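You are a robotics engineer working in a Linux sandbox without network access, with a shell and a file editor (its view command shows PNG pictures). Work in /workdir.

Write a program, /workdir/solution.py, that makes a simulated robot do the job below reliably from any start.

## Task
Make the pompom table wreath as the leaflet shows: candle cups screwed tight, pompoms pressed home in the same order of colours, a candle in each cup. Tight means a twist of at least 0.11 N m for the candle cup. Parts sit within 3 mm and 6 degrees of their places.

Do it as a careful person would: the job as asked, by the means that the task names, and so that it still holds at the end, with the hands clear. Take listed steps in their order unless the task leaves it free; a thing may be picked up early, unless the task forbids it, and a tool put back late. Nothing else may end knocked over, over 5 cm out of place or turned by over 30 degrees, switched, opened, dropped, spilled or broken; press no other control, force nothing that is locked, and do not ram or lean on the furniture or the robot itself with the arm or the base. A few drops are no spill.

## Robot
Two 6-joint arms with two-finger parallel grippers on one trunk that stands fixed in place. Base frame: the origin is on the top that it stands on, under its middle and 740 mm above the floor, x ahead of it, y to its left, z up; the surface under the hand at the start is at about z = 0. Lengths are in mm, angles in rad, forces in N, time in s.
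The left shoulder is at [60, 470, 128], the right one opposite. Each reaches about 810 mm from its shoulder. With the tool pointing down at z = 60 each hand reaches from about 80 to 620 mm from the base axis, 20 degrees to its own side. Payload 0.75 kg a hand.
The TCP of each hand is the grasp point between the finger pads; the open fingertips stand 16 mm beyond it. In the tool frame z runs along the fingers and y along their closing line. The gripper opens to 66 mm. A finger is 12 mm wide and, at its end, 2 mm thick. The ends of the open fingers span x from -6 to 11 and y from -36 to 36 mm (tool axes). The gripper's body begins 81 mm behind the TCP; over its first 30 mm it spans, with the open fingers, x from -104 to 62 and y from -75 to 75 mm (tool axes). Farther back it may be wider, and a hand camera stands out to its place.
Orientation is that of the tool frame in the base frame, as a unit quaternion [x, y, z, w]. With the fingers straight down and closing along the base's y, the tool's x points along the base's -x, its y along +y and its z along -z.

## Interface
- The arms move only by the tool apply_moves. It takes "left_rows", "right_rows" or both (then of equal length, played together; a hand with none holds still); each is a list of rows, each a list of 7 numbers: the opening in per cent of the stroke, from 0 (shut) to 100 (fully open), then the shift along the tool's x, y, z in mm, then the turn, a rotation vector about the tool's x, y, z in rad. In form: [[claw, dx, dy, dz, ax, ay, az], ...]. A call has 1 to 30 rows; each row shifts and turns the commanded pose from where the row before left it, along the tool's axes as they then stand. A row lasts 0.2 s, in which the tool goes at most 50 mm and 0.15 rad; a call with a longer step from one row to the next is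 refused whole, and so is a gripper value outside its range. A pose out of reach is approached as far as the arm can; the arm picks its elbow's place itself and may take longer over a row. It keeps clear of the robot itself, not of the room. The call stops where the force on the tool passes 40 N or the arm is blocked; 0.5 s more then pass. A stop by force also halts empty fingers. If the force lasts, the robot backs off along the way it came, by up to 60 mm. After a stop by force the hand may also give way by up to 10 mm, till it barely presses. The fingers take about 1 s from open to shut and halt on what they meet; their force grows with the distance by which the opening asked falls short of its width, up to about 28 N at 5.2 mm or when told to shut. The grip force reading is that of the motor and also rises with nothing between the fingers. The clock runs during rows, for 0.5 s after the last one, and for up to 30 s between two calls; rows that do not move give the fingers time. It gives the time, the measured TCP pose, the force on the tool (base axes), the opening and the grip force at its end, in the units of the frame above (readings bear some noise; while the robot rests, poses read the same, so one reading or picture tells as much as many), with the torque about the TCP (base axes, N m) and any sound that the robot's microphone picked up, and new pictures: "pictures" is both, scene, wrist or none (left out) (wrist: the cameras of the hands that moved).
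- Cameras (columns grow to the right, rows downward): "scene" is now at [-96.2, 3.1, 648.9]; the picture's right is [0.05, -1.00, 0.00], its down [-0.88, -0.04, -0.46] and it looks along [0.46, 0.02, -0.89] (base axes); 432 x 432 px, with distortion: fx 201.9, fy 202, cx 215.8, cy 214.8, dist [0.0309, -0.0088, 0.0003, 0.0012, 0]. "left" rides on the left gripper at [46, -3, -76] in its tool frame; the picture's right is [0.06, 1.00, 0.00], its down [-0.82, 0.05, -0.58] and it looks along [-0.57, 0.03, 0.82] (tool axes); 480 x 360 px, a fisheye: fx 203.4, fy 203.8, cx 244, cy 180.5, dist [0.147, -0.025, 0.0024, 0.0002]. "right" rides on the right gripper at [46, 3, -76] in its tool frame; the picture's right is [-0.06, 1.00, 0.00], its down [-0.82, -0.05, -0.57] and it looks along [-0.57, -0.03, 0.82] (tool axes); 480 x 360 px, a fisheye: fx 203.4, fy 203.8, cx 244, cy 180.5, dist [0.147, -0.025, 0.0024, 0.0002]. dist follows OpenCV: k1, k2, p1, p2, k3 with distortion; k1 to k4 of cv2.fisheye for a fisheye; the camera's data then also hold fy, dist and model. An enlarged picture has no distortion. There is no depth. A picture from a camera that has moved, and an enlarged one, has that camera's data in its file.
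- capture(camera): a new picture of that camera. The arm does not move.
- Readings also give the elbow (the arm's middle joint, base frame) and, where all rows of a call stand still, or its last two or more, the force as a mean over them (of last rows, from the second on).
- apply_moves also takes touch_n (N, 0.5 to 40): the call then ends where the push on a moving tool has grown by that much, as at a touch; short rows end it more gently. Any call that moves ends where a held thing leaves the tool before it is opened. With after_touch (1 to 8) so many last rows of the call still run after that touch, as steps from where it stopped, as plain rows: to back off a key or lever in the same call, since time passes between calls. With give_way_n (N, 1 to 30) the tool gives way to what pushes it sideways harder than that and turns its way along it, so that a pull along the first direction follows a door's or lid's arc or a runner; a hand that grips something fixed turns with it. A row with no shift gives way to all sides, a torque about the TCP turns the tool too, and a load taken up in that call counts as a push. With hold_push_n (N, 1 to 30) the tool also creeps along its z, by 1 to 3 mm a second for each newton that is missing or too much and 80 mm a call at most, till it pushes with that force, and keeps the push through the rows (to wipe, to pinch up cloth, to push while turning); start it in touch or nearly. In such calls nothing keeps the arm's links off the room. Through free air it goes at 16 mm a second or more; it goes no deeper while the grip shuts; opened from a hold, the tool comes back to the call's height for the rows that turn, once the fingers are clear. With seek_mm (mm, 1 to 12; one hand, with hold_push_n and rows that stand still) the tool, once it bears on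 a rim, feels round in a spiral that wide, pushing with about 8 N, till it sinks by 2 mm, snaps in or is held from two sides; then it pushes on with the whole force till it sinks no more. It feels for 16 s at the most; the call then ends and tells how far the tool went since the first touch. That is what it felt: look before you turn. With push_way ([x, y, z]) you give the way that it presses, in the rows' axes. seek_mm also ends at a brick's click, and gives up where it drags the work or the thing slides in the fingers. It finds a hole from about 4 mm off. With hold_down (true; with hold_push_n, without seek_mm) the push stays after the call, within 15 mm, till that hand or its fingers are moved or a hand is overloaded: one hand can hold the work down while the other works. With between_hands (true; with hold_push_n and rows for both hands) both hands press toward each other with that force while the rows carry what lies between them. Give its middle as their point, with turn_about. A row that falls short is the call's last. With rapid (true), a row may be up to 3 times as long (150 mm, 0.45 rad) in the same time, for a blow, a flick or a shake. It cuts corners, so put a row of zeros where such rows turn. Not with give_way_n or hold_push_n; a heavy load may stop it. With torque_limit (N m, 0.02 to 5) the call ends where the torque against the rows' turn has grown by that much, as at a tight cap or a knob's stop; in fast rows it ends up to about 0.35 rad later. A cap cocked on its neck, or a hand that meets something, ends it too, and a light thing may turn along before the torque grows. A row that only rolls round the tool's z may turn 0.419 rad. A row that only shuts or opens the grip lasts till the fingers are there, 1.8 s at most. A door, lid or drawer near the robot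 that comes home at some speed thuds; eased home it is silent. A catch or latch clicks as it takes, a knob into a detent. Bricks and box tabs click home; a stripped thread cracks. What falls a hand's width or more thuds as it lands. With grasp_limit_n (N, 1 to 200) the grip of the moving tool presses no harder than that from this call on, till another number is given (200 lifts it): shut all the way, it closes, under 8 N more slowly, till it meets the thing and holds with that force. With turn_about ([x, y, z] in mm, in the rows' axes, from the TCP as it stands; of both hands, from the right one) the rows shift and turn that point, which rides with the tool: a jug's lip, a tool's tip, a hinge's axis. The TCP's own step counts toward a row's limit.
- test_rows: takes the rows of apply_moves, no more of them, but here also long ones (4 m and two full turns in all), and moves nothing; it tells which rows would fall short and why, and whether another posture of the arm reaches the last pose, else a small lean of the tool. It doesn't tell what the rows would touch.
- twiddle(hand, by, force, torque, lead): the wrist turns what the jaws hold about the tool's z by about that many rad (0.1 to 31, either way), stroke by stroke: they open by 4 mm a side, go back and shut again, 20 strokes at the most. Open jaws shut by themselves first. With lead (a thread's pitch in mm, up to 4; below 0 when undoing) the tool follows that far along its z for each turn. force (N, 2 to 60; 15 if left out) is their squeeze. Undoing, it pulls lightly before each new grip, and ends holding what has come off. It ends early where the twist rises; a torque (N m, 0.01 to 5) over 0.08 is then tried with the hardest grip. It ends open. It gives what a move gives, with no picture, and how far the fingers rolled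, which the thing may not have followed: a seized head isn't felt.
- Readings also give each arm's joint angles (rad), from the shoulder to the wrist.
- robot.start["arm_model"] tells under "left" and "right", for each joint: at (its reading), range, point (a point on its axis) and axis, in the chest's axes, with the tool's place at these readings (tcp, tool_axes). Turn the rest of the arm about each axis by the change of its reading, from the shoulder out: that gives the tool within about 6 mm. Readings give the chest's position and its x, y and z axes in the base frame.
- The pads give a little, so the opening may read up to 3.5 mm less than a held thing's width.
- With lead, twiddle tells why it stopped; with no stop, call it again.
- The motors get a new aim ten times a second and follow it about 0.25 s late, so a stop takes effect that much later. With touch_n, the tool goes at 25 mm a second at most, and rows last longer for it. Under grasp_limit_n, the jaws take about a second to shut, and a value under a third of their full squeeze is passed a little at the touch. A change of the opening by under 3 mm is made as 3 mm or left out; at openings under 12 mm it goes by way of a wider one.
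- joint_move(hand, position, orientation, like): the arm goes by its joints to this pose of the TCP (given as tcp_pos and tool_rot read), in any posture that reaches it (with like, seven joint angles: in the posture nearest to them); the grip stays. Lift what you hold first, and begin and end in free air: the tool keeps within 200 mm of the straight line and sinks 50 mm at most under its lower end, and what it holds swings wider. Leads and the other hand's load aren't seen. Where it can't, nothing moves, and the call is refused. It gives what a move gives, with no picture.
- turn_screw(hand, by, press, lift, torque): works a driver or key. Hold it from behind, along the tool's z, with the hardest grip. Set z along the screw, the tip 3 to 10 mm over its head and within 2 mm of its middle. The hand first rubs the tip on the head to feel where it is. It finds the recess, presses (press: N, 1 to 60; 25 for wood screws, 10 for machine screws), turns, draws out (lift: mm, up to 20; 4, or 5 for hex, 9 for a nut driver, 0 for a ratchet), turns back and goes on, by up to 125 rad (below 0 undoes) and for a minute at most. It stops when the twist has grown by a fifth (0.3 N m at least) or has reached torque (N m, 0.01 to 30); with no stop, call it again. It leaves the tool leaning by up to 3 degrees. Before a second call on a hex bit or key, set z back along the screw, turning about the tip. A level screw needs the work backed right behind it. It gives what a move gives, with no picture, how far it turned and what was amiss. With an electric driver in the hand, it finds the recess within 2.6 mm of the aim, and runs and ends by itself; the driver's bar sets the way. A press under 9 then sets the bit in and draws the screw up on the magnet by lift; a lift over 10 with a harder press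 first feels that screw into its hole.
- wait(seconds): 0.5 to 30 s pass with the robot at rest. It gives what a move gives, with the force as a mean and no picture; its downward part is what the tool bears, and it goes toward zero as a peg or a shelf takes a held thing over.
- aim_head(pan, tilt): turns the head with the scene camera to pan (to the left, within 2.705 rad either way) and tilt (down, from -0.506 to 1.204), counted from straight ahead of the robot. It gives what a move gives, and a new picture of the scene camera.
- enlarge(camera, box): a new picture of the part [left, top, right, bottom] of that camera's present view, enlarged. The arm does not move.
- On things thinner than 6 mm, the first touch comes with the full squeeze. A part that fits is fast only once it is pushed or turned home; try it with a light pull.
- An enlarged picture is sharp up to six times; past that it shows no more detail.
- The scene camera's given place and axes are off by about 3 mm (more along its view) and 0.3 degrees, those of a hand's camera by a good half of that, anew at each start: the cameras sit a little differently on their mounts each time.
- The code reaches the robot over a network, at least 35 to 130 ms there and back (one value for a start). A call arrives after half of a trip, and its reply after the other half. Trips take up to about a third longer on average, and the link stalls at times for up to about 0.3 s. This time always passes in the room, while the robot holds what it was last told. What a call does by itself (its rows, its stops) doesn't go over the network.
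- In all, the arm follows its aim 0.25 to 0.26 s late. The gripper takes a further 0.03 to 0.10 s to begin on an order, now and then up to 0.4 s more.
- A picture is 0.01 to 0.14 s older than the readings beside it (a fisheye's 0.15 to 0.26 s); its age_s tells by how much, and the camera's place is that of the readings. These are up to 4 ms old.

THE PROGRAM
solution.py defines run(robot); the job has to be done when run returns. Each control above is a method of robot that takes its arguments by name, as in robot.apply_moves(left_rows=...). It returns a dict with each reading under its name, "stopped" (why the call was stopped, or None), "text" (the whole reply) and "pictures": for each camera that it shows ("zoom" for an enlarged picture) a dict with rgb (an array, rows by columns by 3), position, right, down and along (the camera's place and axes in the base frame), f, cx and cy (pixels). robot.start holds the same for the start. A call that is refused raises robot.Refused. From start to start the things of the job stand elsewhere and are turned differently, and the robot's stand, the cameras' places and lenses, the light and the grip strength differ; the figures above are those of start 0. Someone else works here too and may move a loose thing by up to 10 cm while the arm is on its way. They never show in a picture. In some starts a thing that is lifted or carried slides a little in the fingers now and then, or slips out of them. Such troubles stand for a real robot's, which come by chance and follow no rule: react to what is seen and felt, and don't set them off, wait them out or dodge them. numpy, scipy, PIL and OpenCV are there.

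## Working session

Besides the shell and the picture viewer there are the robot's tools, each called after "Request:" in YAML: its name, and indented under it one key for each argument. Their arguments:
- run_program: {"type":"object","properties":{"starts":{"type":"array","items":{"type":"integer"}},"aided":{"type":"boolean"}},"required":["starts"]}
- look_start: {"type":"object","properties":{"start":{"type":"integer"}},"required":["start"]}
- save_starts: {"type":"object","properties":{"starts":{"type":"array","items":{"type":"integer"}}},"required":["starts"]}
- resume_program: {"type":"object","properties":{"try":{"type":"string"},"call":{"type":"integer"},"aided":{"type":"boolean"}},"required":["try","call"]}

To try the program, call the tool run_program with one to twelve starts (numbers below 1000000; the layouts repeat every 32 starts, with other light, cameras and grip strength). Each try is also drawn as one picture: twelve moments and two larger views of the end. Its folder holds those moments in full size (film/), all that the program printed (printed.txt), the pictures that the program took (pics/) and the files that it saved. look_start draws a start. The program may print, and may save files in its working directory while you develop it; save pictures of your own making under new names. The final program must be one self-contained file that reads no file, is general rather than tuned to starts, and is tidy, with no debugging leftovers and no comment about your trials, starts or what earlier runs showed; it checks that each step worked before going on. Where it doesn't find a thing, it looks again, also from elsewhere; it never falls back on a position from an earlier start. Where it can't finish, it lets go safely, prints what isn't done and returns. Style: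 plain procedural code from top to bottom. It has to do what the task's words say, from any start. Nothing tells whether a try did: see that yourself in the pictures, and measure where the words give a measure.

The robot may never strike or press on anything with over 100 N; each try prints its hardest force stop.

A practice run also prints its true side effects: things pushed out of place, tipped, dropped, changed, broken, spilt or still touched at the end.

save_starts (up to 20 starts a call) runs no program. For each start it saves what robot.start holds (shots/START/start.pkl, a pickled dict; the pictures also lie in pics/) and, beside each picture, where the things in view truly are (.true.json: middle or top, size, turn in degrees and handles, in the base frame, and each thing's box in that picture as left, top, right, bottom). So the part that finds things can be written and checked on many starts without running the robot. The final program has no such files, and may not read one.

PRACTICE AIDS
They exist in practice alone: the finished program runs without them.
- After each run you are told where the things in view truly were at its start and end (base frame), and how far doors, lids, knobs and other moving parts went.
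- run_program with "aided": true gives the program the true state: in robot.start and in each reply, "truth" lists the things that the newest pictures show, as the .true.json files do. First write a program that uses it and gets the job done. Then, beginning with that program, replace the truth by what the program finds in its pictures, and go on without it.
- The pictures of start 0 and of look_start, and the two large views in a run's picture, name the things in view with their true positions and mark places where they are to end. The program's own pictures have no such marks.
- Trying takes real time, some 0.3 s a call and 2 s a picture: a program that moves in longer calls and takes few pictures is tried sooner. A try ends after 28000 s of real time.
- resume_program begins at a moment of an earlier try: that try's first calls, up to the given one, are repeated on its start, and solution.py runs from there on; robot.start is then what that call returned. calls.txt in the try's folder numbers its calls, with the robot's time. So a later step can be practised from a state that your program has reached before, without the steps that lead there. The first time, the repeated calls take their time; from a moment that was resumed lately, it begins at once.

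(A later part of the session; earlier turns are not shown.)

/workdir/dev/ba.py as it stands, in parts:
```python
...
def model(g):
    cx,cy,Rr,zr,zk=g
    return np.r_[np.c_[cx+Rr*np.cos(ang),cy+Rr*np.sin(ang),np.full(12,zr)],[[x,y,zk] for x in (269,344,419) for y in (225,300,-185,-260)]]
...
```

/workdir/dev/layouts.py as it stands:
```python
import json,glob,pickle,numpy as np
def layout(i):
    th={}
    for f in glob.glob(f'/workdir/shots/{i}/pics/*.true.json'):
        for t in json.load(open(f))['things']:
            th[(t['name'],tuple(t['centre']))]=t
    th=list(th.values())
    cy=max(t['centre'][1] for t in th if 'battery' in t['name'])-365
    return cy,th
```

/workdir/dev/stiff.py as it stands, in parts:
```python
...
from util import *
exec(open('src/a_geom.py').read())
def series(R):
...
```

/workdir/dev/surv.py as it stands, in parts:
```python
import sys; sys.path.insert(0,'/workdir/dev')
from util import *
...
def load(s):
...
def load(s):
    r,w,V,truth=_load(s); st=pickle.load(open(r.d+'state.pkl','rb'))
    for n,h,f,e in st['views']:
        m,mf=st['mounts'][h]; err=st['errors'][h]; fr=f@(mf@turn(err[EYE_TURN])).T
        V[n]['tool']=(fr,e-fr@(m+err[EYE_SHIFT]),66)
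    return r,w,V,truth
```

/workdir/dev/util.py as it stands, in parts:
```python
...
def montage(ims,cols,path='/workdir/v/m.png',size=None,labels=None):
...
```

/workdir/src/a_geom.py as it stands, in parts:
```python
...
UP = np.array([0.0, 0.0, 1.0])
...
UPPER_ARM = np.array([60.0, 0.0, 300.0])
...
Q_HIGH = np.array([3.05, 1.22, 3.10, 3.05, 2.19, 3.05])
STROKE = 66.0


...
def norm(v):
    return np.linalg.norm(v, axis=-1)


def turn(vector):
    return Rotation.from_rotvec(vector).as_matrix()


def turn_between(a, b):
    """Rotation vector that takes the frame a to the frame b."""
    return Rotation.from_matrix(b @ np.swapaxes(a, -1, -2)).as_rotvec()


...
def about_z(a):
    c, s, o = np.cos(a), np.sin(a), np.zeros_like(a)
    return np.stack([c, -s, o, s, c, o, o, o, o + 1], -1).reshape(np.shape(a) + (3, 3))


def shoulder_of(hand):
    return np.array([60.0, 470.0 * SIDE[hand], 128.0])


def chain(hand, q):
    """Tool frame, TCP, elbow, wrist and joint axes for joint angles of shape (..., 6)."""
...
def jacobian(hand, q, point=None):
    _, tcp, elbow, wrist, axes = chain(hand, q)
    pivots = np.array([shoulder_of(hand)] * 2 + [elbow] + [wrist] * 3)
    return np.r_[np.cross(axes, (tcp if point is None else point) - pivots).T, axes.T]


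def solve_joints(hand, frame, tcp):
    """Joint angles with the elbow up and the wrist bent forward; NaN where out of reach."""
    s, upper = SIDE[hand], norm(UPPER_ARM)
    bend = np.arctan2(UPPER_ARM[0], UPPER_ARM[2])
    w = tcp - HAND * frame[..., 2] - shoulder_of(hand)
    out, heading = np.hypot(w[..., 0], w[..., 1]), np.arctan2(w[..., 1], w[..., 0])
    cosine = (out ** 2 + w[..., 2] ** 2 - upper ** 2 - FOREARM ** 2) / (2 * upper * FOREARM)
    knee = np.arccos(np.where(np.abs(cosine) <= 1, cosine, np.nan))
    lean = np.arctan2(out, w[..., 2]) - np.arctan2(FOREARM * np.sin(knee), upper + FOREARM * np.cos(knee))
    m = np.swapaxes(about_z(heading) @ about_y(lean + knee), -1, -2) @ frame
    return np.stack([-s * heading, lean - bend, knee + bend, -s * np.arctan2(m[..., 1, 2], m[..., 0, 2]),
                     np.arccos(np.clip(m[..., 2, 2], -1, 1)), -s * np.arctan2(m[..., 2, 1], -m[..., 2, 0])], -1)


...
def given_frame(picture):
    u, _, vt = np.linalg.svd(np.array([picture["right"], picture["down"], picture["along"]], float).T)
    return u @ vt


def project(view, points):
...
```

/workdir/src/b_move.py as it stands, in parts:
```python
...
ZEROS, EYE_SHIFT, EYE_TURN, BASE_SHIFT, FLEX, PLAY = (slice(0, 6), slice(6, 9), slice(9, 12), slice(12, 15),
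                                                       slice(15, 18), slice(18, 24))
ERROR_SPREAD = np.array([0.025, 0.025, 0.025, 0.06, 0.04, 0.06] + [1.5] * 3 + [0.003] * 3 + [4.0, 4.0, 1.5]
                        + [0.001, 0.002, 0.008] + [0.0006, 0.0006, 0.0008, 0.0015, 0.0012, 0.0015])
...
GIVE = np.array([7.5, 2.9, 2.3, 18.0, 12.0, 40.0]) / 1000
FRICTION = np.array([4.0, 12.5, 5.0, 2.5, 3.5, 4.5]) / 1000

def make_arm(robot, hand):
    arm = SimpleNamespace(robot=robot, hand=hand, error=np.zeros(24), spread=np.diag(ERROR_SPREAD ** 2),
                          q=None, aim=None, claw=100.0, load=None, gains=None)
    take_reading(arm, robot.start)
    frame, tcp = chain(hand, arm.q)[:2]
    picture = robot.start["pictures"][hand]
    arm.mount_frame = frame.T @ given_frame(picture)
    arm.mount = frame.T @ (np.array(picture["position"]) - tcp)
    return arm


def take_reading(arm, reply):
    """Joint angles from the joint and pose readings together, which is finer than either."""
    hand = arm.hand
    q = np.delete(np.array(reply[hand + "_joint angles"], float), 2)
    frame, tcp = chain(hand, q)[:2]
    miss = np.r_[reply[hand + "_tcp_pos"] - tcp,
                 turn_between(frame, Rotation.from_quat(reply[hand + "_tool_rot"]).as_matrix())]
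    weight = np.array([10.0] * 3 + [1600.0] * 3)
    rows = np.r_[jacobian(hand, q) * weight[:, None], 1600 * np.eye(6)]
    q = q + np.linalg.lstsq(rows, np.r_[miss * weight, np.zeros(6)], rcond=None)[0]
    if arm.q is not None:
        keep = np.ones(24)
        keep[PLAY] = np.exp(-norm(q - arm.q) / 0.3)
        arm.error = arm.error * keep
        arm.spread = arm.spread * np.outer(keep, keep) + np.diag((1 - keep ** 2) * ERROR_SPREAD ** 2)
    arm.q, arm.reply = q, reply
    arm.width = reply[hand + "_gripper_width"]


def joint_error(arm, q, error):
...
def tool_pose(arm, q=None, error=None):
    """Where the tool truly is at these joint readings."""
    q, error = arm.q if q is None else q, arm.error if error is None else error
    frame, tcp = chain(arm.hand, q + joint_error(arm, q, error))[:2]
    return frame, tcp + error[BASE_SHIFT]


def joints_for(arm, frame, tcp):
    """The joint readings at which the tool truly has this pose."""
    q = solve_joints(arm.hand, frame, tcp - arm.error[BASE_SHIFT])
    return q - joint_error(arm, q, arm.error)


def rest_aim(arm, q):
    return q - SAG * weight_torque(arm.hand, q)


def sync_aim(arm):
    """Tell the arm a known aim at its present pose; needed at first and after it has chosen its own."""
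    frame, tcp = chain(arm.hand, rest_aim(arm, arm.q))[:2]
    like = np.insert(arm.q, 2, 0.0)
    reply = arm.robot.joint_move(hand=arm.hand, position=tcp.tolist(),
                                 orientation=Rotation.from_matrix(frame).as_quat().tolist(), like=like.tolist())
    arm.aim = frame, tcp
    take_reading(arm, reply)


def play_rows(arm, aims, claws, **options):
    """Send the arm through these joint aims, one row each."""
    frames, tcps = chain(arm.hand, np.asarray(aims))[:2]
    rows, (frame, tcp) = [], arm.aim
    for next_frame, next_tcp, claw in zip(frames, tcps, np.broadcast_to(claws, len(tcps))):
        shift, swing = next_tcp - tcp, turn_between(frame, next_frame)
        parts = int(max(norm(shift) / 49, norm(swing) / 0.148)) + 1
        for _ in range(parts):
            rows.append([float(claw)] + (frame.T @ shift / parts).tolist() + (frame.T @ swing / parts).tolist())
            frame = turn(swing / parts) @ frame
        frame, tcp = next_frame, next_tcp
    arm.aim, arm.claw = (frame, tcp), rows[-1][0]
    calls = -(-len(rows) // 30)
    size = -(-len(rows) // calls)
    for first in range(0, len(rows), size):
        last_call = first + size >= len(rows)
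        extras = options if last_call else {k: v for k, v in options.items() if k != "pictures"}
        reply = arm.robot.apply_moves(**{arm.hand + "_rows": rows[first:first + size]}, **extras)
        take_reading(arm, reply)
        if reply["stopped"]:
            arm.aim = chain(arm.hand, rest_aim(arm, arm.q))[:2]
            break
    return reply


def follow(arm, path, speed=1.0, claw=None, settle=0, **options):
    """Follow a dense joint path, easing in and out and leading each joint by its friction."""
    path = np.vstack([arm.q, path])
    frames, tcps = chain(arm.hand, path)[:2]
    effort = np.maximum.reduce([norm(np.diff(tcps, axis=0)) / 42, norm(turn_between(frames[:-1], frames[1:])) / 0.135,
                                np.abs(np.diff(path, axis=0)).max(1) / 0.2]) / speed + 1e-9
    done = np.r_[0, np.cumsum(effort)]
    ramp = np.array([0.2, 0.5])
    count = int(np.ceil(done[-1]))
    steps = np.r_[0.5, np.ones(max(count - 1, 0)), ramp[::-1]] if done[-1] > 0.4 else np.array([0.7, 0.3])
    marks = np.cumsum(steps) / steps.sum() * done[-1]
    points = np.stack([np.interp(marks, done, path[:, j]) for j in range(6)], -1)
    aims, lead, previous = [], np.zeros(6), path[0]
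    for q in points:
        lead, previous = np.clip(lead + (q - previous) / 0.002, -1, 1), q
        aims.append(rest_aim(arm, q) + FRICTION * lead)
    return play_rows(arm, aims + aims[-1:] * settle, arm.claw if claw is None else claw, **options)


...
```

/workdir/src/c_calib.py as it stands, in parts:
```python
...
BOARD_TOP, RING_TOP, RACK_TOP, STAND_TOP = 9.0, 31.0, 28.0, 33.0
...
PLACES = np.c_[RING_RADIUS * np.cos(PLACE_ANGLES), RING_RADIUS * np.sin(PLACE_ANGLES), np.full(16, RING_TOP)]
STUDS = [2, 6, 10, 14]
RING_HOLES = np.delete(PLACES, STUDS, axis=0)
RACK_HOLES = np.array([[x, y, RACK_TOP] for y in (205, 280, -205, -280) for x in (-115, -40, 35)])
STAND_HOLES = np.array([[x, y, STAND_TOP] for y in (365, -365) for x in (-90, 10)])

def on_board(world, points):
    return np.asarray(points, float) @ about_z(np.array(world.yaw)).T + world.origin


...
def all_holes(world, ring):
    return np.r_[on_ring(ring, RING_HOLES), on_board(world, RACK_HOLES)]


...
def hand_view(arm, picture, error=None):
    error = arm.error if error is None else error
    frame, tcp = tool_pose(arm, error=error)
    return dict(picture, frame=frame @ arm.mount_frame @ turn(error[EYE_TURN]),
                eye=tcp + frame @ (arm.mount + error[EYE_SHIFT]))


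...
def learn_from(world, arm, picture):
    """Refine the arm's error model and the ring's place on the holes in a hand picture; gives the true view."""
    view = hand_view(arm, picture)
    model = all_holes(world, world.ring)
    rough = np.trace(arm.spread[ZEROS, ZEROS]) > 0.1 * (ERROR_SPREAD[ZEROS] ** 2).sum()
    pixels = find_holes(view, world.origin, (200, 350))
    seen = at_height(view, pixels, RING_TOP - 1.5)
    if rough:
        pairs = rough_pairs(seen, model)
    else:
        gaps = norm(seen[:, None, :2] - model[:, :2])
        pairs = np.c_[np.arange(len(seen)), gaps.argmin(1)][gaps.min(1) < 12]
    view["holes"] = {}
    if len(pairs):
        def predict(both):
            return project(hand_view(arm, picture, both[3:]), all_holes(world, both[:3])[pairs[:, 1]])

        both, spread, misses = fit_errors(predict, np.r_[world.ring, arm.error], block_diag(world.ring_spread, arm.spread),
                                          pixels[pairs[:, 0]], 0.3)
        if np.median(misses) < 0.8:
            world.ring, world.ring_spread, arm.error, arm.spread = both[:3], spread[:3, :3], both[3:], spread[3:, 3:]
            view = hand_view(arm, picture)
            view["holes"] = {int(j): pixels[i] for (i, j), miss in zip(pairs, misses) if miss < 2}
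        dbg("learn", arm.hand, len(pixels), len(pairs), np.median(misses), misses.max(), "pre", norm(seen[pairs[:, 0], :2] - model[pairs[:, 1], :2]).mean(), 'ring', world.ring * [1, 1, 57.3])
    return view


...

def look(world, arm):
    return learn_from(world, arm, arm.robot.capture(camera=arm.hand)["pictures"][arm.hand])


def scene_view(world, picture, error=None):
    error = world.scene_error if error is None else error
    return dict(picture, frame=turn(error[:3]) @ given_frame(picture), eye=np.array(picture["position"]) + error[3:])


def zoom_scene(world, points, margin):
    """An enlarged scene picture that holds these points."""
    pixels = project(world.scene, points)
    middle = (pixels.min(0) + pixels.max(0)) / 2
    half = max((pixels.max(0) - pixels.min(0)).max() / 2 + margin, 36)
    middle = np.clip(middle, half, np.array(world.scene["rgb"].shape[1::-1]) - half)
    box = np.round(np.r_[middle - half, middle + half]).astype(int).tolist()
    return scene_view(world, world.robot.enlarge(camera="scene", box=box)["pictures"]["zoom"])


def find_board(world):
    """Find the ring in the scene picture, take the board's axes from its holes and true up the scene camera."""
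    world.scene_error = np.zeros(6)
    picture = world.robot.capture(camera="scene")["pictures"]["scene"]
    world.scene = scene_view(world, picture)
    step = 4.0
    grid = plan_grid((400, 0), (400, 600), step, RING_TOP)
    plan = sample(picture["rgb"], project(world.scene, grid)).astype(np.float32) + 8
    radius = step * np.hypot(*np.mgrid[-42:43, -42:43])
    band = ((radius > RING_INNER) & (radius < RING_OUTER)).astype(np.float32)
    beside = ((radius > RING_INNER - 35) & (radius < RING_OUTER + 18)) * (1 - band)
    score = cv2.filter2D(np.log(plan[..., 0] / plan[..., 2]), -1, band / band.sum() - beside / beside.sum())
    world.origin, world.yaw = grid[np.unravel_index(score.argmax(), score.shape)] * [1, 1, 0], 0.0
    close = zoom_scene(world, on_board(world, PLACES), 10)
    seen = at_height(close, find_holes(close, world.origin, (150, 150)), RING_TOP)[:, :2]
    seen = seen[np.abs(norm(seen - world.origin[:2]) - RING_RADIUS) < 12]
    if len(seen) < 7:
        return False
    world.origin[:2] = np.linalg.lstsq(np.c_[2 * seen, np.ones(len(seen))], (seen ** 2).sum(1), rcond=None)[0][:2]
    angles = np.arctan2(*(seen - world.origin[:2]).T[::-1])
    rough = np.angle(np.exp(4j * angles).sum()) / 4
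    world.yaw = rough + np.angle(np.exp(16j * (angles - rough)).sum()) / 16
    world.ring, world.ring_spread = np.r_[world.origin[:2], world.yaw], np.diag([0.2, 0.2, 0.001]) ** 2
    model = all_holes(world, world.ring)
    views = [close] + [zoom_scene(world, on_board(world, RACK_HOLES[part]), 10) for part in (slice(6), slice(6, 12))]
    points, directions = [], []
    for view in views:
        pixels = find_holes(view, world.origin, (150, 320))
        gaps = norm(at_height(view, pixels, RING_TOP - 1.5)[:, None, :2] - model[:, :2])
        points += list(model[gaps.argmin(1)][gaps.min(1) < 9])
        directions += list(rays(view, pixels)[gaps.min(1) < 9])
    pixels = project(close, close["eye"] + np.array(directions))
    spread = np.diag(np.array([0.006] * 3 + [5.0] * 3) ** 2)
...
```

View /workdir/v/m.png

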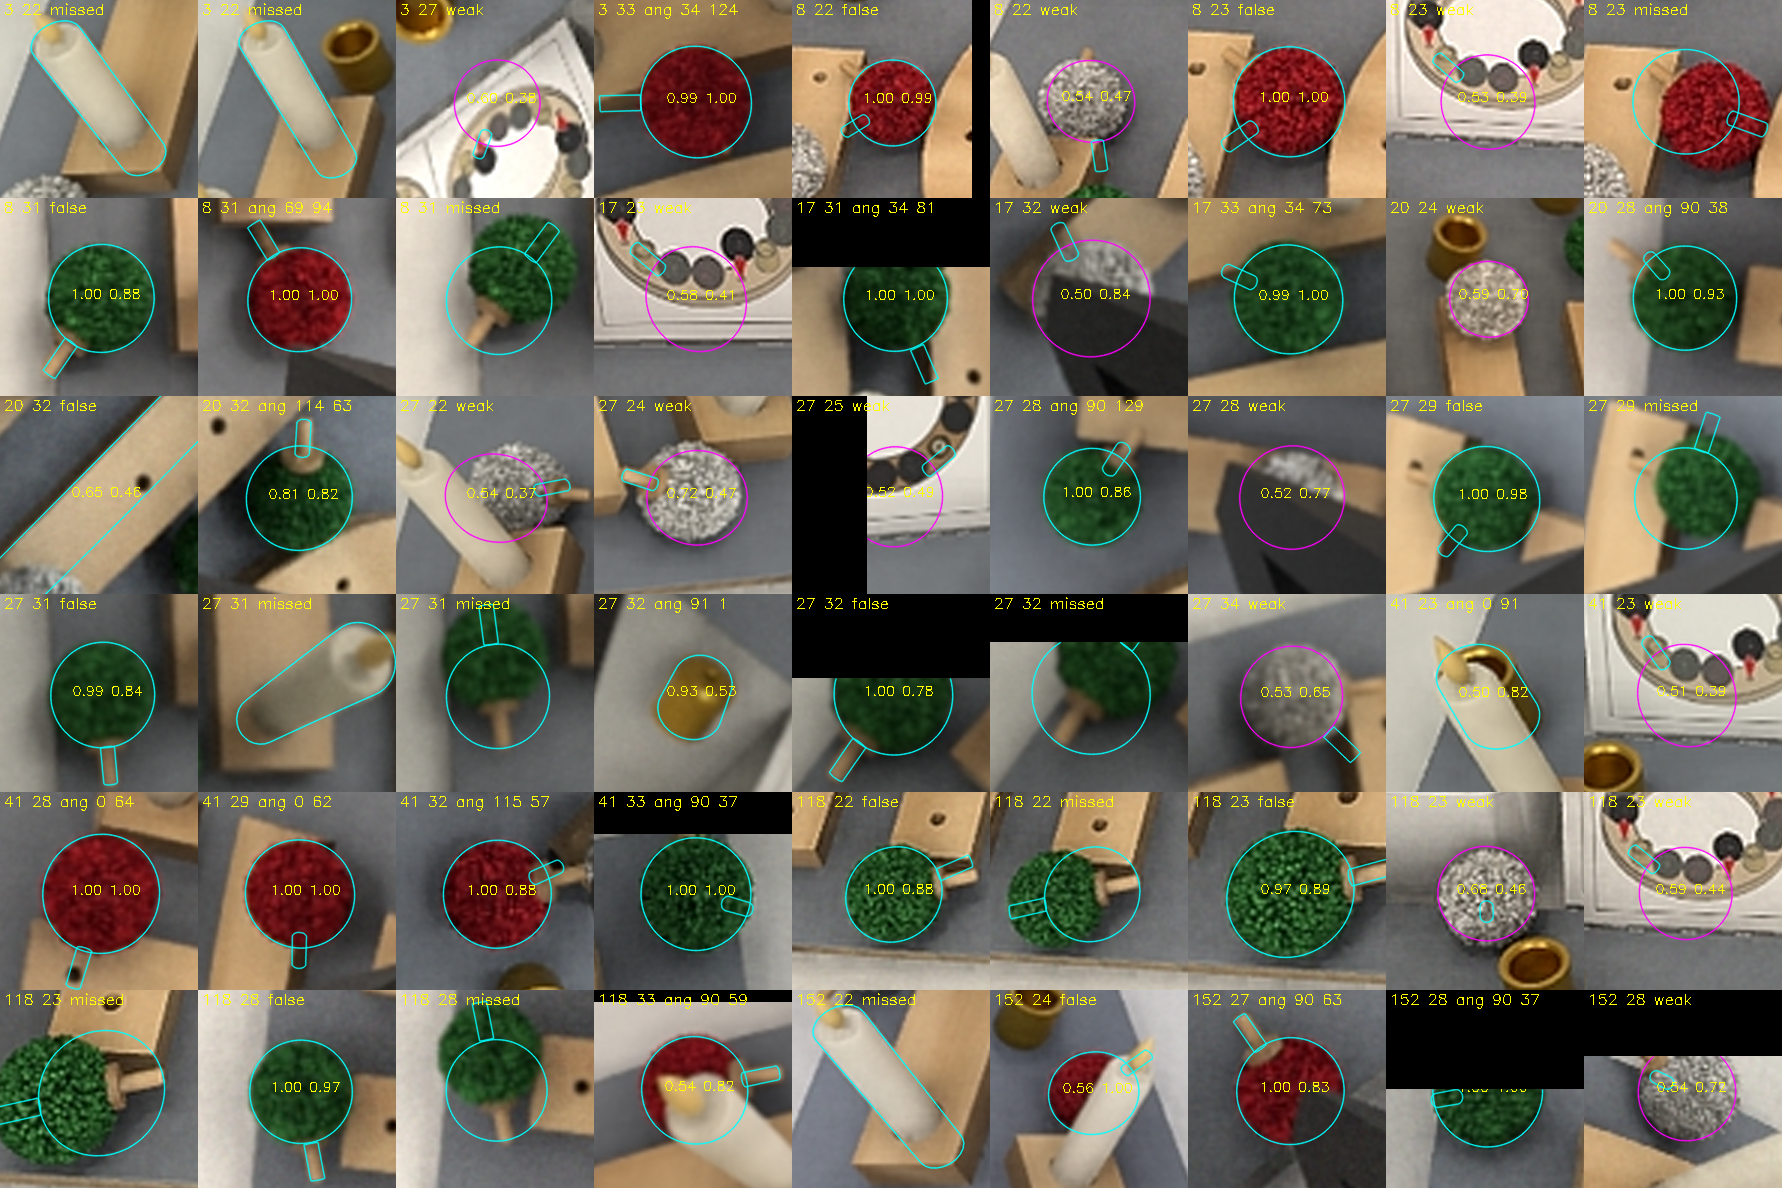

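```bash
cd /workdir && python3 - <<'E'
import sys; sys.path.insert(0,'/workdir/dev')
from layouts import *
import cv2
im=np.full((800,1250,3),255,np.uint8)
P=lambda x,y:(int(625-y),int(400-x))
def rect(cx,cy,hx,hy): cv2.rectangle(im,P(cx+hx,cy+hy),P(cx-hx,cy-hy),(0,0,0))
rect(7.5,0,182.5,440)
for y in(205,280,-205,-280): rect(-40,y,95,18)
for y in(365,-365): rect(-40,y,75,22)
rect(300,351,97,139); rect(277,0,77,214)
for s in (1,-1): cv2.circle(im,P(60-384,s*470-20),105,(0,0,0))
cv2.circle(im,P(0,0),145,(0,0,0))
for i in range(32):
    cy,th=layout(i)
    for t in th:
        x,y,z=t['centre']; x-=384; y-=cy
        if 'cup' in t['name']: cv2.circle(im,P(x,y),5,(0,180,220) if t['tilt']<5 else (0,0,0),-1)
        if 'pompom' in t['name'] and t['tilt']>5: cv2.circle(im,P(x,y),4,(0,0,255) if z<35 else (255,0,0),-1)
        if t['tilt']>5 and ('cup' in t['name'] or abs(y)>440 or x>185 or x<-170): cv2.putText(im,str(i),P(x,y-5),0,0.45,(0,0,0))
cv2.imwrite('v/m.png',im)
E
```

```text
(no output)
```

View /workdir/v/m.png

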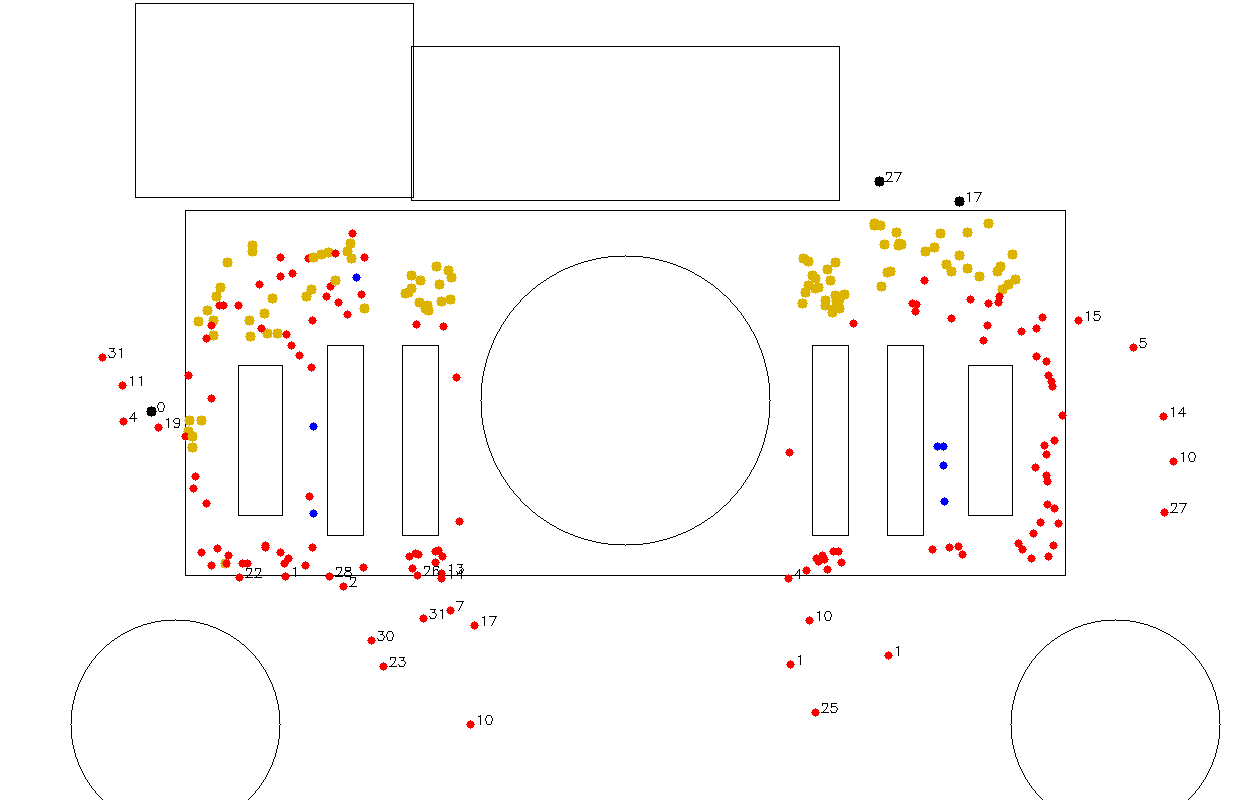

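```bash
cd /workdir && cat > t2.py <<'E'
exec(open('dev/surv.py').read())
ims=[]
for s in (3,20,118):
    r,w,V,truth=load(s)
    for n in (23,27):
        v=V[n]; im=cv2.resize(v['rgb'],(480,480 if n<26 else 360))
        k=480/v['rgb'].shape[1]
        for z,c,x0 in ((70,(0,255,0),203),(130,(255,0,0),240)):
            pts=np.array([[x0,212,z],[398,212,z],[398,490,z],[x0,490,z],[x0,212,z]],float); pts=np.concatenate([np.linspace(a,b,20) for a,b in zip(pts,pts[1:])])
            cv2.polylines(im,[(project(v,on_board(w,pts))*k).astype(np.int32)],False,c,1)
        ims.append(im)
montage(ims[::2]+ims[1::2],3)
E
python3 t2.py; cat dev/show.sh; ls runs | head -50 | tr '\n' ' '; grep -h -E "turn |cmd|regrip" runs/011_start*/dbg.txt | cut -c1-130 | head -50
```

```text
#!/bin/bash
# show.sh rundir [from] [to]
sed -n "${2:-14},${3:-\$}p" runs/$1/dbg.txt | grep -v "\] learn\|\] tune" | sed -e 's/, /,/g' -e "s/'le cup',//g" -e "s/'pompom',//g" -e 's/\.0\b//g' | cut -c1-${W:-190}
003_start0 004_start0 005_start0 005_start1 005_start6 006_start1 007_start1 008_start1 009_start0 009_start32 010_start0 010_start64 011_start0 011_start1 011_start2 011_start6 012_start0 012_start1 012_start2 013_start118 013_start12 013_start152 013_start17 013_start190 013_start20 013_start224 013_start27 013_start3 013_start41 013_start79 013_start8 [35] turn 3.88 lag 12 [-0.3, 1.5, 1.0] F [0.5, -1.0, 2.7] Tz 0.04 w 31.4 18.0 
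[40] regrip [0.0, 0.3, 0.4] F [0.6, 0.3, 0.1] Tz 0.03 w 31.1 15.7 
[41] turn 9.66 lag 9 [0.3, -0.7, 0.4] F [1.2, -2.0, -0.2] Tz 0.04 w 31.1 16.8 
[46] regrip [-0.4, 0.6, 1.0] F [1.7, -3.9, 0.8] Tz 0.0 w 31.1 16.8 
[47] turn 15.44 lag 6 [-0.6, 0.5, 0.6] F [2.0, -0.9, 0.4] Tz 0.03 w 31.1 16.3 
[51] regrip [-0.2, 0.6, 0.5] F [1.5, -2.6, -1.0] Tz 0.0 w 31.4 16.8 
[52] turn 18.81 lag 0 [0.2, 0.3, 0.3] F [-0.8, 2.5, 3.3] Tz -0.14 w 31.1 15.0 stopped in row 11 (left hand): the torque grew by th
[61] cmd 15 got 1 lag 11 Tz 0.11
[62] cmd 30 got 24 lag 3 Tz 0.13
[63] cmd 45 got 36 lag 6 Tz 0.18
[64] cmd 60 got 48 lag 9 Tz 0.14
[65] cmd 75 got 70 lag 2 Tz 0.19
[66] cmd 90 got 79 lag 8 Tz 0.19
[67] cmd 105 got 91 lag 11 Tz 0.19
[68] cmd 120 got 110 lag 7 Tz 0.2
[69] cmd 135 got 122 lag 10 Tz 0.25
[70] cmd 150 got 141 lag 6 Tz 0.21
[72] cmd 130 got 139 lag -12 Tz -0.15
[73] cmd 110 got 119 lag -12 Tz -0.19
[74] cmd 90 got 106 lag -19 Tz -0.23
[75] cmd 70 got 81 lag -14 Tz -0.18
[76] cmd 50 got 61 lag -14 Tz -0.17
[77] cmd 30 got 39 lag -12 Tz -0.18
[78] cmd 10 got 20 lag -13 Tz -0.13
[79] cmd -10 got -2 lag -11 Tz -0.14
[80] cmd -30 got -20 lag -13 Tz -0.1
[81] cmd -50 got -46 lag -7 Tz -0.08
[82] cmd -70 got -60 lag -13 Tz -0.17
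[83] cmd -90 got -86 lag -7 Tz -0.08
[84] cmd -110 got -100 lag -13 Tz -0.1
[85] cmd -130 got -132 lag -1 Tz -0.05
[108] turn 1.92 lag 15 [-0.0, -0.2, 3.9] F [1.3, 3.2, 4.7] Tz 0.07 w 31.1 17.1 
[113] regrip [-2.1, -2.2, 1.2] F [-0.5, 1.0, 0.6] Tz 0.08 w 31.4 16.4 
[114] turn 7.70 lag 13 [-1.4, -2.6, 1.2] F [-1.4, 0.4, -0.2] Tz 0.05 w 31.4 16.5 
[119] regrip [-3.3, -2.6, 2.5] F [-1.5, -1.3, -0.5] Tz -0.04 w 31.1 16.8 
[120] turn 13.48 lag 7 [-3.7, -3.6, 1.7] F [-1.6, -3.3, 0.8] Tz 0.09 w 31.1 16.4 
[125] regrip [-2.9, -2.0, 3.0] F [-0.7, -1.7, 0.2] Tz 0.02 w 31.4 16.7 
[126] turn 18.88 lag 0 [-1.7, -3.0, 3.1] F [-0.5, 0.0, -0.5] Tz -0.23 w 31.1 15.7 stopped in row 28 (right hand): the torque grew 
[135] cmd 15 got 8 lag 10 Tz 0.22
[136] cmd 30 got 21 lag 12 Tz 0.27
[137] cmd 45 got 38 lag 10 Tz 0.24
[138] cmd 60 got 57 lag 6 Tz 0.23
[139] cmd 75 got 63 lag 16 Tz 0.31
[140] cmd 90 got 75 lag 18 Tz 0.27
[141] cmd 105 got 97 lag 11 Tz 0.23
[142] cmd 120 got 112 lag 12 Tz 0.26
[143] cmd 135 got 124 lag 15 Tz 0.18
[144] cmd 150 got 143 lag 10 Tz 0.18
[146] cmd 130 got 144 lag -11 Tz -0.19
[147] cmd 110 got 126 lag -13 Tz -0.26
```

View /workdir/v/m.png

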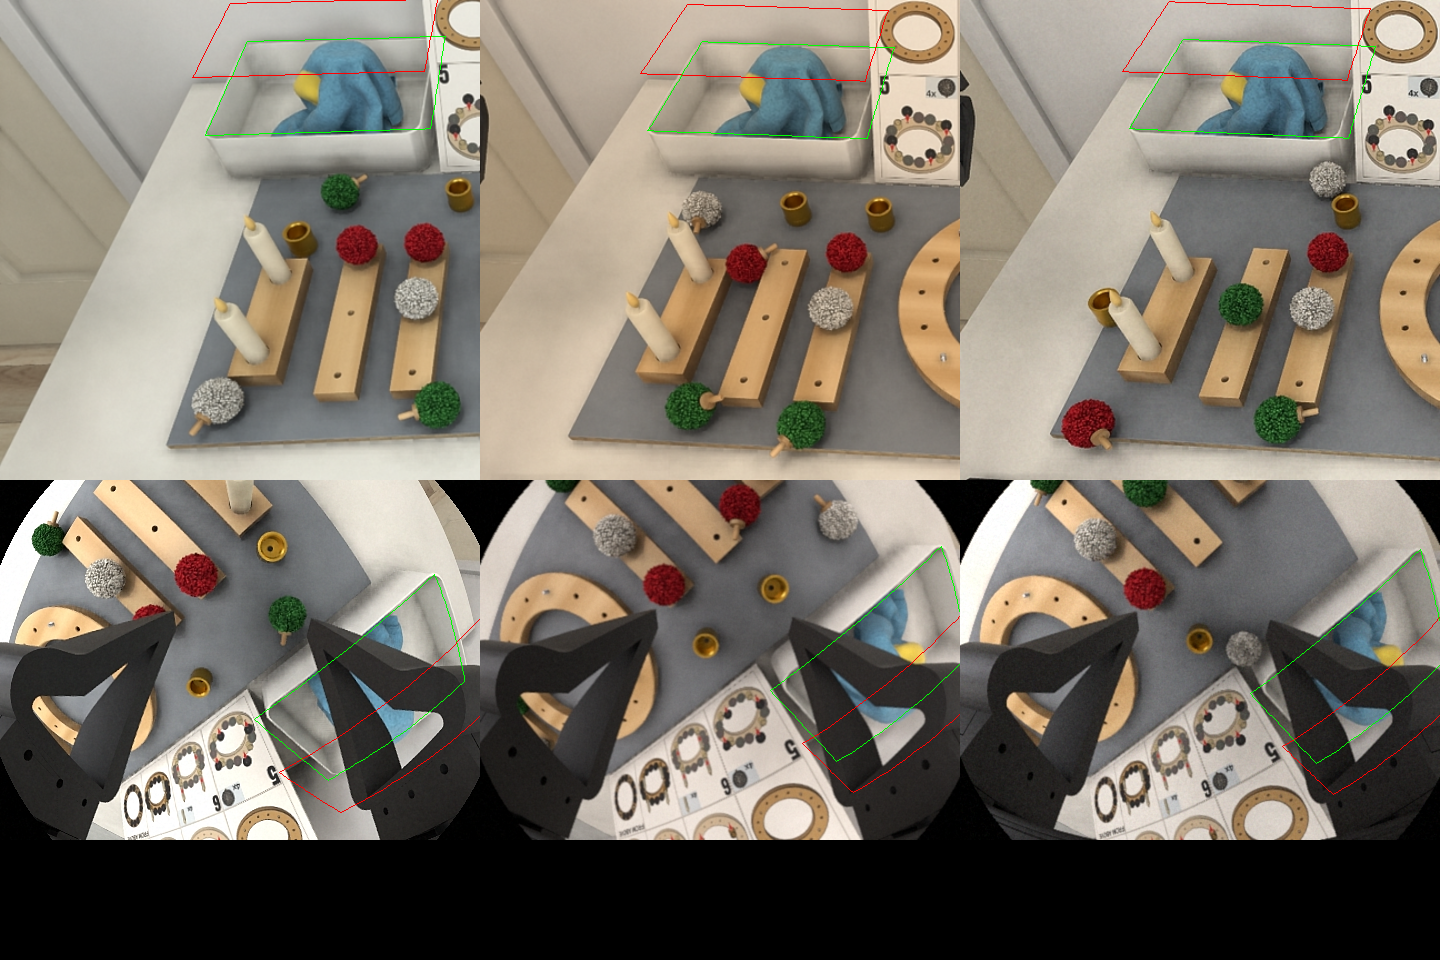

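```bash
cd /workdir && cp -r src src_old1 && python3 - <<'E'
import re
def sub(path, old, new):
    s=open(path).read(); assert s.count(old)==1,(path,old,s.count(old)); open(path,'w').write(s.replace(old,new))
B='src/b_move.py'
sub(B,'''def make_arm(robot, hand):
    arm = SimpleNamespace(robot=robot, hand=hand, error=np.zeros(24), spread=np.diag(ERROR_SPREAD ** 2),
                          q=None, aim=None, claw=100.0, load=None, gains=None)
    take_reading(arm, robot.start)
    frame, tcp = chain(hand, arm.q)[:2]
    picture = robot.start["pictures"][hand]
    arm.mount_frame = frame.T @ given_frame(picture)
    arm.mount = frame.T @ (np.array(picture["position"]) - tcp)
''','''class Trouble(Exception):
    """A step did not go as planned."""


def make_arm(robot, hand):
    arm = SimpleNamespace(robot=robot, hand=hand, error=np.zeros(24), spread=np.diag(ERROR_SPREAD ** 2), q=None,
                          aim=None, claw=100.0, load=None, parked=False, snapped=False, lens=robot.start["pictures"][hand])
    take_reading(arm, robot.start)
    frame, tcp = chain(hand, arm.q)[:2]
    arm.mount_frame = frame.T @ given_frame(arm.lens)
    arm.mount = frame.T @ (np.array(arm.lens["position"]) - tcp)
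''')
sub(B,'''    arm.width = reply[hand + "_gripper_width"]
''','''    arm.width = reply[hand + "_gripper_width"]
    arm.snapped |= any(line.startswith("heard") and "snap" in line for line in reply.get("text", "").splitlines())
''')
sub(B,'''def joints_for(arm, frame, tcp):''','''def place_of(arm, point):
    frame, tcp = tool_pose(arm)
    return tcp + frame @ point


def joints_for(arm, frame, tcp):''')
sub(B,'''    """Tell the arm a known aim at its present pose; needed at first and after it has chosen its own."""''','''    """Give the arm a known aim at its present pose."""''')
s=open(B).read()
a=s.index('def play_rows'); b=s.index('def follow(')
s=s[:a]+'''def send_rows(arm, rows, aim, **options):
    """Play rows that end at a commanded pose. Any stop but at an asked-for torque is trouble."""
    arm.claw, arm.parked = rows[-1][0], False
    size = -(-len(rows) // -(-len(rows) // 30))
    for first in range(0, len(rows), size):
        take_reading(arm, arm.robot.apply_moves(**{arm.hand + "_rows": rows[first:first + size]}, **options))
        stop = arm.reply["stopped"]
        if stop:
            arm.aim = chain(arm.hand, arm.q)[:2]
            if "torque grew" in stop:
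                return
            raise Trouble(stop)
    arm.aim = aim


def play_aims(arm, aims):
    """Send the arm through these joint aims, in as few rows as their steps allow."""
    if not np.isfinite(aims).all():
        raise Trouble("a pose is out of reach")
    rows, (frame, tcp) = [], arm.aim
    for next_frame, next_tcp in zip(*chain(arm.hand, np.asarray(aims))[:2]):
        shift, swing = next_tcp - tcp, turn_between(frame, next_frame)
        parts = int(max(norm(shift) / 49, norm(swing) / 0.148)) + 1
        for _ in range(parts):
            rows.append([arm.claw] + (frame.T @ shift / parts).tolist() + (frame.T @ swing / parts).tolist())
            frame = turn(swing / parts) @ frame
        frame, tcp = next_frame, next_tcp
    send_rows(arm, rows, (frame, tcp))


def friction_aims(arm, points):
    """Aims that bring the joints to these readings in turn, each joint led by its friction."""
    aims, lead, previous = [], np.zeros(6), arm.q
    for q in points:
        lead, previous = np.clip(lead + (q - previous) / 0.002, -1, 1), q
        aims.append(rest_aim(arm, q) + FRICTION * lead)
    return aims


def follow(arm, path, speed=1.0):
    """Follow a dense joint path, easing in and out."""
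    path = np.vstack([arm.q, path])
    if not np.isfinite(path).all():
        raise Trouble("a pose is out of reach")
    frames, tcps = chain(arm.hand, path)[:2]
    effort = np.maximum.reduce([norm(np.diff(tcps, axis=0)) / 42, norm(turn_between(frames[:-1], frames[1:])) / 0.135,
                                np.abs(np.diff(path, axis=0)).max(1) / 0.2]) / speed + 1e-9
    done = np.r_[0, np.cumsum(effort)]
    steps = np.r_[0.5, np.ones(int(done[-1])), 0.5, 0.2] if done[-1] > 0.4 else np.array([0.7, 0.3])
    marks = np.cumsum(steps) / steps.sum() * done[-1]
    play_aims(arm, friction_aims(arm, np.stack([np.interp(marks, done, path[:, j]) for j in range(6)], -1)))


def go_straight(arm, frame, tcp, speed=1.0):
    now_frame, now_tcp = tool_pose(arm)
    swing = turn_between(now_frame, frame)
    count = int(max(norm(tcp - now_tcp) / 8, norm(swing) / 0.05)) + 1
    part = np.arange(1, count + 1)[:, None] / count
    follow(arm, joints_for(arm, turn(part * swing) @ now_frame, now_tcp + part * (tcp - now_tcp)), speed)


def push_along(arm, frame, point, spots, forces):
    """Take a point of the tool over these spots, the soft joints bent just so that it presses straight down."""
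    points = joints_for(arm, np.broadcast_to(frame, (len(spots), 3, 3)), np.array(spots) - frame @ point)
    downward = -jacobian(arm.hand, arm.q, chain(arm.hand, arm.q)[1] + frame @ point)[2] / 1000
    play_aims(arm, friction_aims(arm, points + np.outer(forces, GIVE * downward)))


def rise(arm, height, speed=0.6):
    """Go straight up, as far as the reach allows and on by the shoulder alone."""
    frame, tcp = tool_pose(arm)
    heights = np.linspace(0, height, int(height / 5) + 2)
    path = joints_for(arm, np.broadcast_to(frame, (len(heights), 3, 3)), tcp + heights[:, None] * UP)
    path = np.vstack([arm.q, path[1:][path[1:, 2] > STRAIGHT_ELBOW + 0.15]])
    left = height - heights[len(path) - 1]
    follow(arm, np.vstack([path, path[-1] - LIFT * left / norm((tcp - shoulder_of(arm.hand))[:2])]), speed)


def roll(arm, angle, lead=0.0, **options):
    """Turn the tool about its own axis, advancing by the lead for each turn."""
    count, (frame, tcp) = int(abs(angle) / 0.41) + 1, arm.aim
    advance = lead * angle / (2 * np.pi)
    send_rows(arm, [[arm.claw, 0, 0, advance / count, 0, 0, angle / count]] * count,
              (frame @ about_z(np.array(angle)), tcp + advance * frame[:, 2]), **options)


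def claw_for(width):
    return float(np.clip(100 * width / STROKE, 0, 100))


def set_claw(arm, width):
    """Open the fingers to a width in mm, or shut them with 0."""
    send_rows(arm, [[claw_for(width), 0, 0, 0, 0, 0, 0]], arm.aim)


def fine_tune(arm, frame, tcp, point=(0, 0, 0), within=0.8, tries=2):
    """Small corrections until a point of the tool is within a distance, sideways, of where this pose puts it."""
    for _ in range(tries):
        here = place_of(arm, point)
        miss = np.r_[tcp + frame @ point - here, turn_between(tool_pose(arm)[0], frame)]
        if norm(miss[:2]) < within and abs(miss[2]) < 2 and norm(miss[3:]) < 0.025:
            return
        weight = np.array([1, 1, 0.35, 25, 25, 25])
        rows = np.r_[jacobian(arm.hand, arm.q, here) * weight[:, None], np.diag([150.0, 200, 200, 40, 40, 10])]
        follow(arm, [arm.q + np.linalg.lstsq(rows, np.r_[miss * weight, np.zeros(6)], rcond=None)[0]])

'''
open(B,'w').write(s)
A='src/a_geom.py'
sub(A,'''STROKE = 66.0
''','''STRAIGHT_ELBOW = np.arctan2(UPPER_ARM[0], UPPER_ARM[2])
LIFT = np.array([0.0, 1.0, 0.0, 0.0, 0.0, 0.0])
STROKE = 66.0
''')
sub(A,'''    bend = np.arctan2(UPPER_ARM[0], UPPER_ARM[2])
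''','')
sub(A,'''    return np.stack([-s * heading, lean - bend, knee + bend, -s * np.arctan2(m[..., 1, 2], m[..., 0, 2]),
                     np.arccos(np.clip(m[..., 2, 2], -1, 1)), -s * np.arctan2(m[..., 2, 1], -m[..., 2, 0])], -1)''',
'''    return np.stack([-s * heading, lean - STRAIGHT_ELBOW, knee + STRAIGHT_ELBOW,
                     -s * np.arctan2(m[..., 1, 2], m[..., 0, 2]), np.arccos(np.clip(m[..., 2, 2], -1, 1)),
                     -s * np.arctan2(m[..., 2, 1], -m[..., 2, 0])], -1)''')

C='src/c_calib.py'
sub(C,'''RING_HOLES = np.delete(PLACES, STUDS, axis=0)
''','''HOLES = [place for place in range(16) if place not in STUDS]
RING_HOLES = PLACES[HOLES]
''')
sub(C,'''

def on_board(''','''# Blocks, each as its middle, its half sizes and its top: the mat, racks and stands, and what stands around the board.
BLOCKS = ([((7.5, 0), (182.5, 440), BOARD_TOP)] + [((-40, y), (95, 18), RACK_TOP) for y in (205, 280, -205, -280)]
          + [((-40, y), (75, 22), STAND_TOP) for y in (365, -365)])
CLUTTER = [((297, 351), (101, 139), 72), ((326, 320), (72, 90), 125), ((0, 900), (600, 210), 250), ((0, -900), (600, 210), 250)]
LEAFLET = np.array([[200, -214, 0], [200, 214, 0], [355, 214, 258], [355, -214, 258]], float)
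# The leaflet's steps in their order, each with its places on the ring.
STEPS = {"cup": STUDS, "green": [3, 7, 11, 15], "red": [4, 8, 12, 0], "silver": [5, 9, 13, 1], "candle": STUDS}


def on_board(''')
sub(C,'''    return dict(picture, frame=frame @ arm.mount_frame @ turn(error[EYE_TURN]),
                eye=tcp + frame @ (arm.mount + error[EYE_SHIFT]))
''','''    return dict(picture, frame=frame @ arm.mount_frame @ turn(error[EYE_TURN]),
                eye=tcp + frame @ (arm.mount + error[EYE_SHIFT]), tool=(frame, tcp, arm.width))
''')
sub(C,'''    model = all_holes(world, world.ring)
    rough = np.trace''','''    model = all_holes(world, world.ring)
    model[[HOLES.index(place) for _, place in world.placed if place in HOLES]] = 1e4
    rough = np.trace''')
sub(C,'''def look(world, arm):
    return learn_from(world, arm, arm.robot.capture(camera=arm.hand)["pictures"][arm.hand])
''','''def look(world, arm):
    take_reading(arm, arm.robot.capture(camera=arm.hand))
    view = learn_from(world, arm, arm.reply["pictures"][arm.hand])
    keep("look", view)
    return view


def zoom(robot, camera, view, points):
    """An enlarged picture of the part of a camera's view that holds these points."""
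    pixels, size = project(view, points), np.array(view["rgb"].shape[1::-1])
    half = np.clip(np.ptp(pixels, axis=0).max() / 2 + 6, 36, size.min() / 2)
    middle = np.clip((pixels.min(0) + pixels.max(0)) / 2, half, size - half)
    box = np.round(np.r_[middle - half, middle + half]).astype(int).tolist()
    return robot.enlarge(camera=camera, box=box)["pictures"]["zoom"]


def zoom_hand(arm, points):
    view = hand_view(arm, zoom(arm.robot, arm.hand, hand_view(arm, arm.lens), points))
    keep("zoom", view)
    return view
''')
s=open(C).read()
a=s.index('def zoom_scene'); b=s.index('def find_board')
s=s[:a]+'''def zoom_scene(world, points):
    view = scene_view(world, zoom(world.robot, "scene", world.scene, points))
    keep("scene", view)
    return view


'''+s[b:]
s=s.replace('zoom_scene(world, on_board(world, PLACES), 10)','zoom_scene(world, on_board(world, PLACES * [1.15, 1.15, 1]))').replace('zoom_scene(world, on_board(world, RACK_HOLES[part]), 10)','zoom_scene(world, on_board(world, RACK_HOLES[part]))')
open(C,'w').write(s)
E
sed -n 1,200p dev/logwrap.py | head -0; python3 - <<'E'
import pickle
for i in range(32):
    s=pickle.load(open(f'/workdir/shots/{i}/start.pkl','rb'))
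    print([int(x) for x in s['left_tcp_pos']],[int(x) for x in s['right_tcp_pos']],end=' ')
print(s.keys())
E
```

```text
[347, 354, 266] [394, -469, 202] [297, 432, 268] [395, -470, 202] [316, 414, 320] [394, -470, 202] [327, 260, 286] [284, -45, 257] [325, 263, 294] [287, 2, 222] [373, 329, 264] [349, -33, 222] [281, 310, 330] [394, -470, 202] [309, 337, 327] [287, -7, 222] [303, 397, 284] [394, -469, 201] [291, 301, 338] [395, -468, 202] [304, 401, 345] [395, -469, 202] [282, 356, 303] [286, -2, 222] [271, 384, 330] [395, -469, 202] [352, 387, 293] [394, -469, 202] [271, 375, 320] [395, -470, 202] [292, 429, 319] [287, 1, 222] [300, 291, 293] [394, -470, 202] [444, 362, 224] [395, -469, 202] [373, 349, 225] [349, -33, 222] [406, 393, 266] [287, 2, 222] [363, 468, 280] [394, -470, 201] [263, 326, 355] [394, -470, 202] [281, 408, 275] [394, -470, 202] [344, 388, 319] [396, -606, 211] [320, 335, 286] [394, -469, 202] [375, 380, 281] [286, -3, 222] [305, 286, 344] [286, -16, 222] [268, 369, 299] [394, -469, 201] [294, 383, 301] [395, -470, 202] [341, 415, 327] [285, -21, 222] [415, 436, 225] [394, -469, 202] [281, 310, 314] [394, -470, 202] dict_keys(['stopped', 'text', 'clock', 'left_tcp_pos', 'left_tool_rot', 'left_force', 'left_ft_torque', 'left_gripper_width', 'left_grip_force', 'left_joint angles', 'left_elbow', 'right_tcp_pos', 'right_tool_rot', 'right_force', 'right_ft_torque', 'right_gripper_width', 'right_grip_force', 'right_joint angles', 'right_elbow', 'chest position', 'chest axes', 'head pan, tilt', 'pictures', 'arm_model'])
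```

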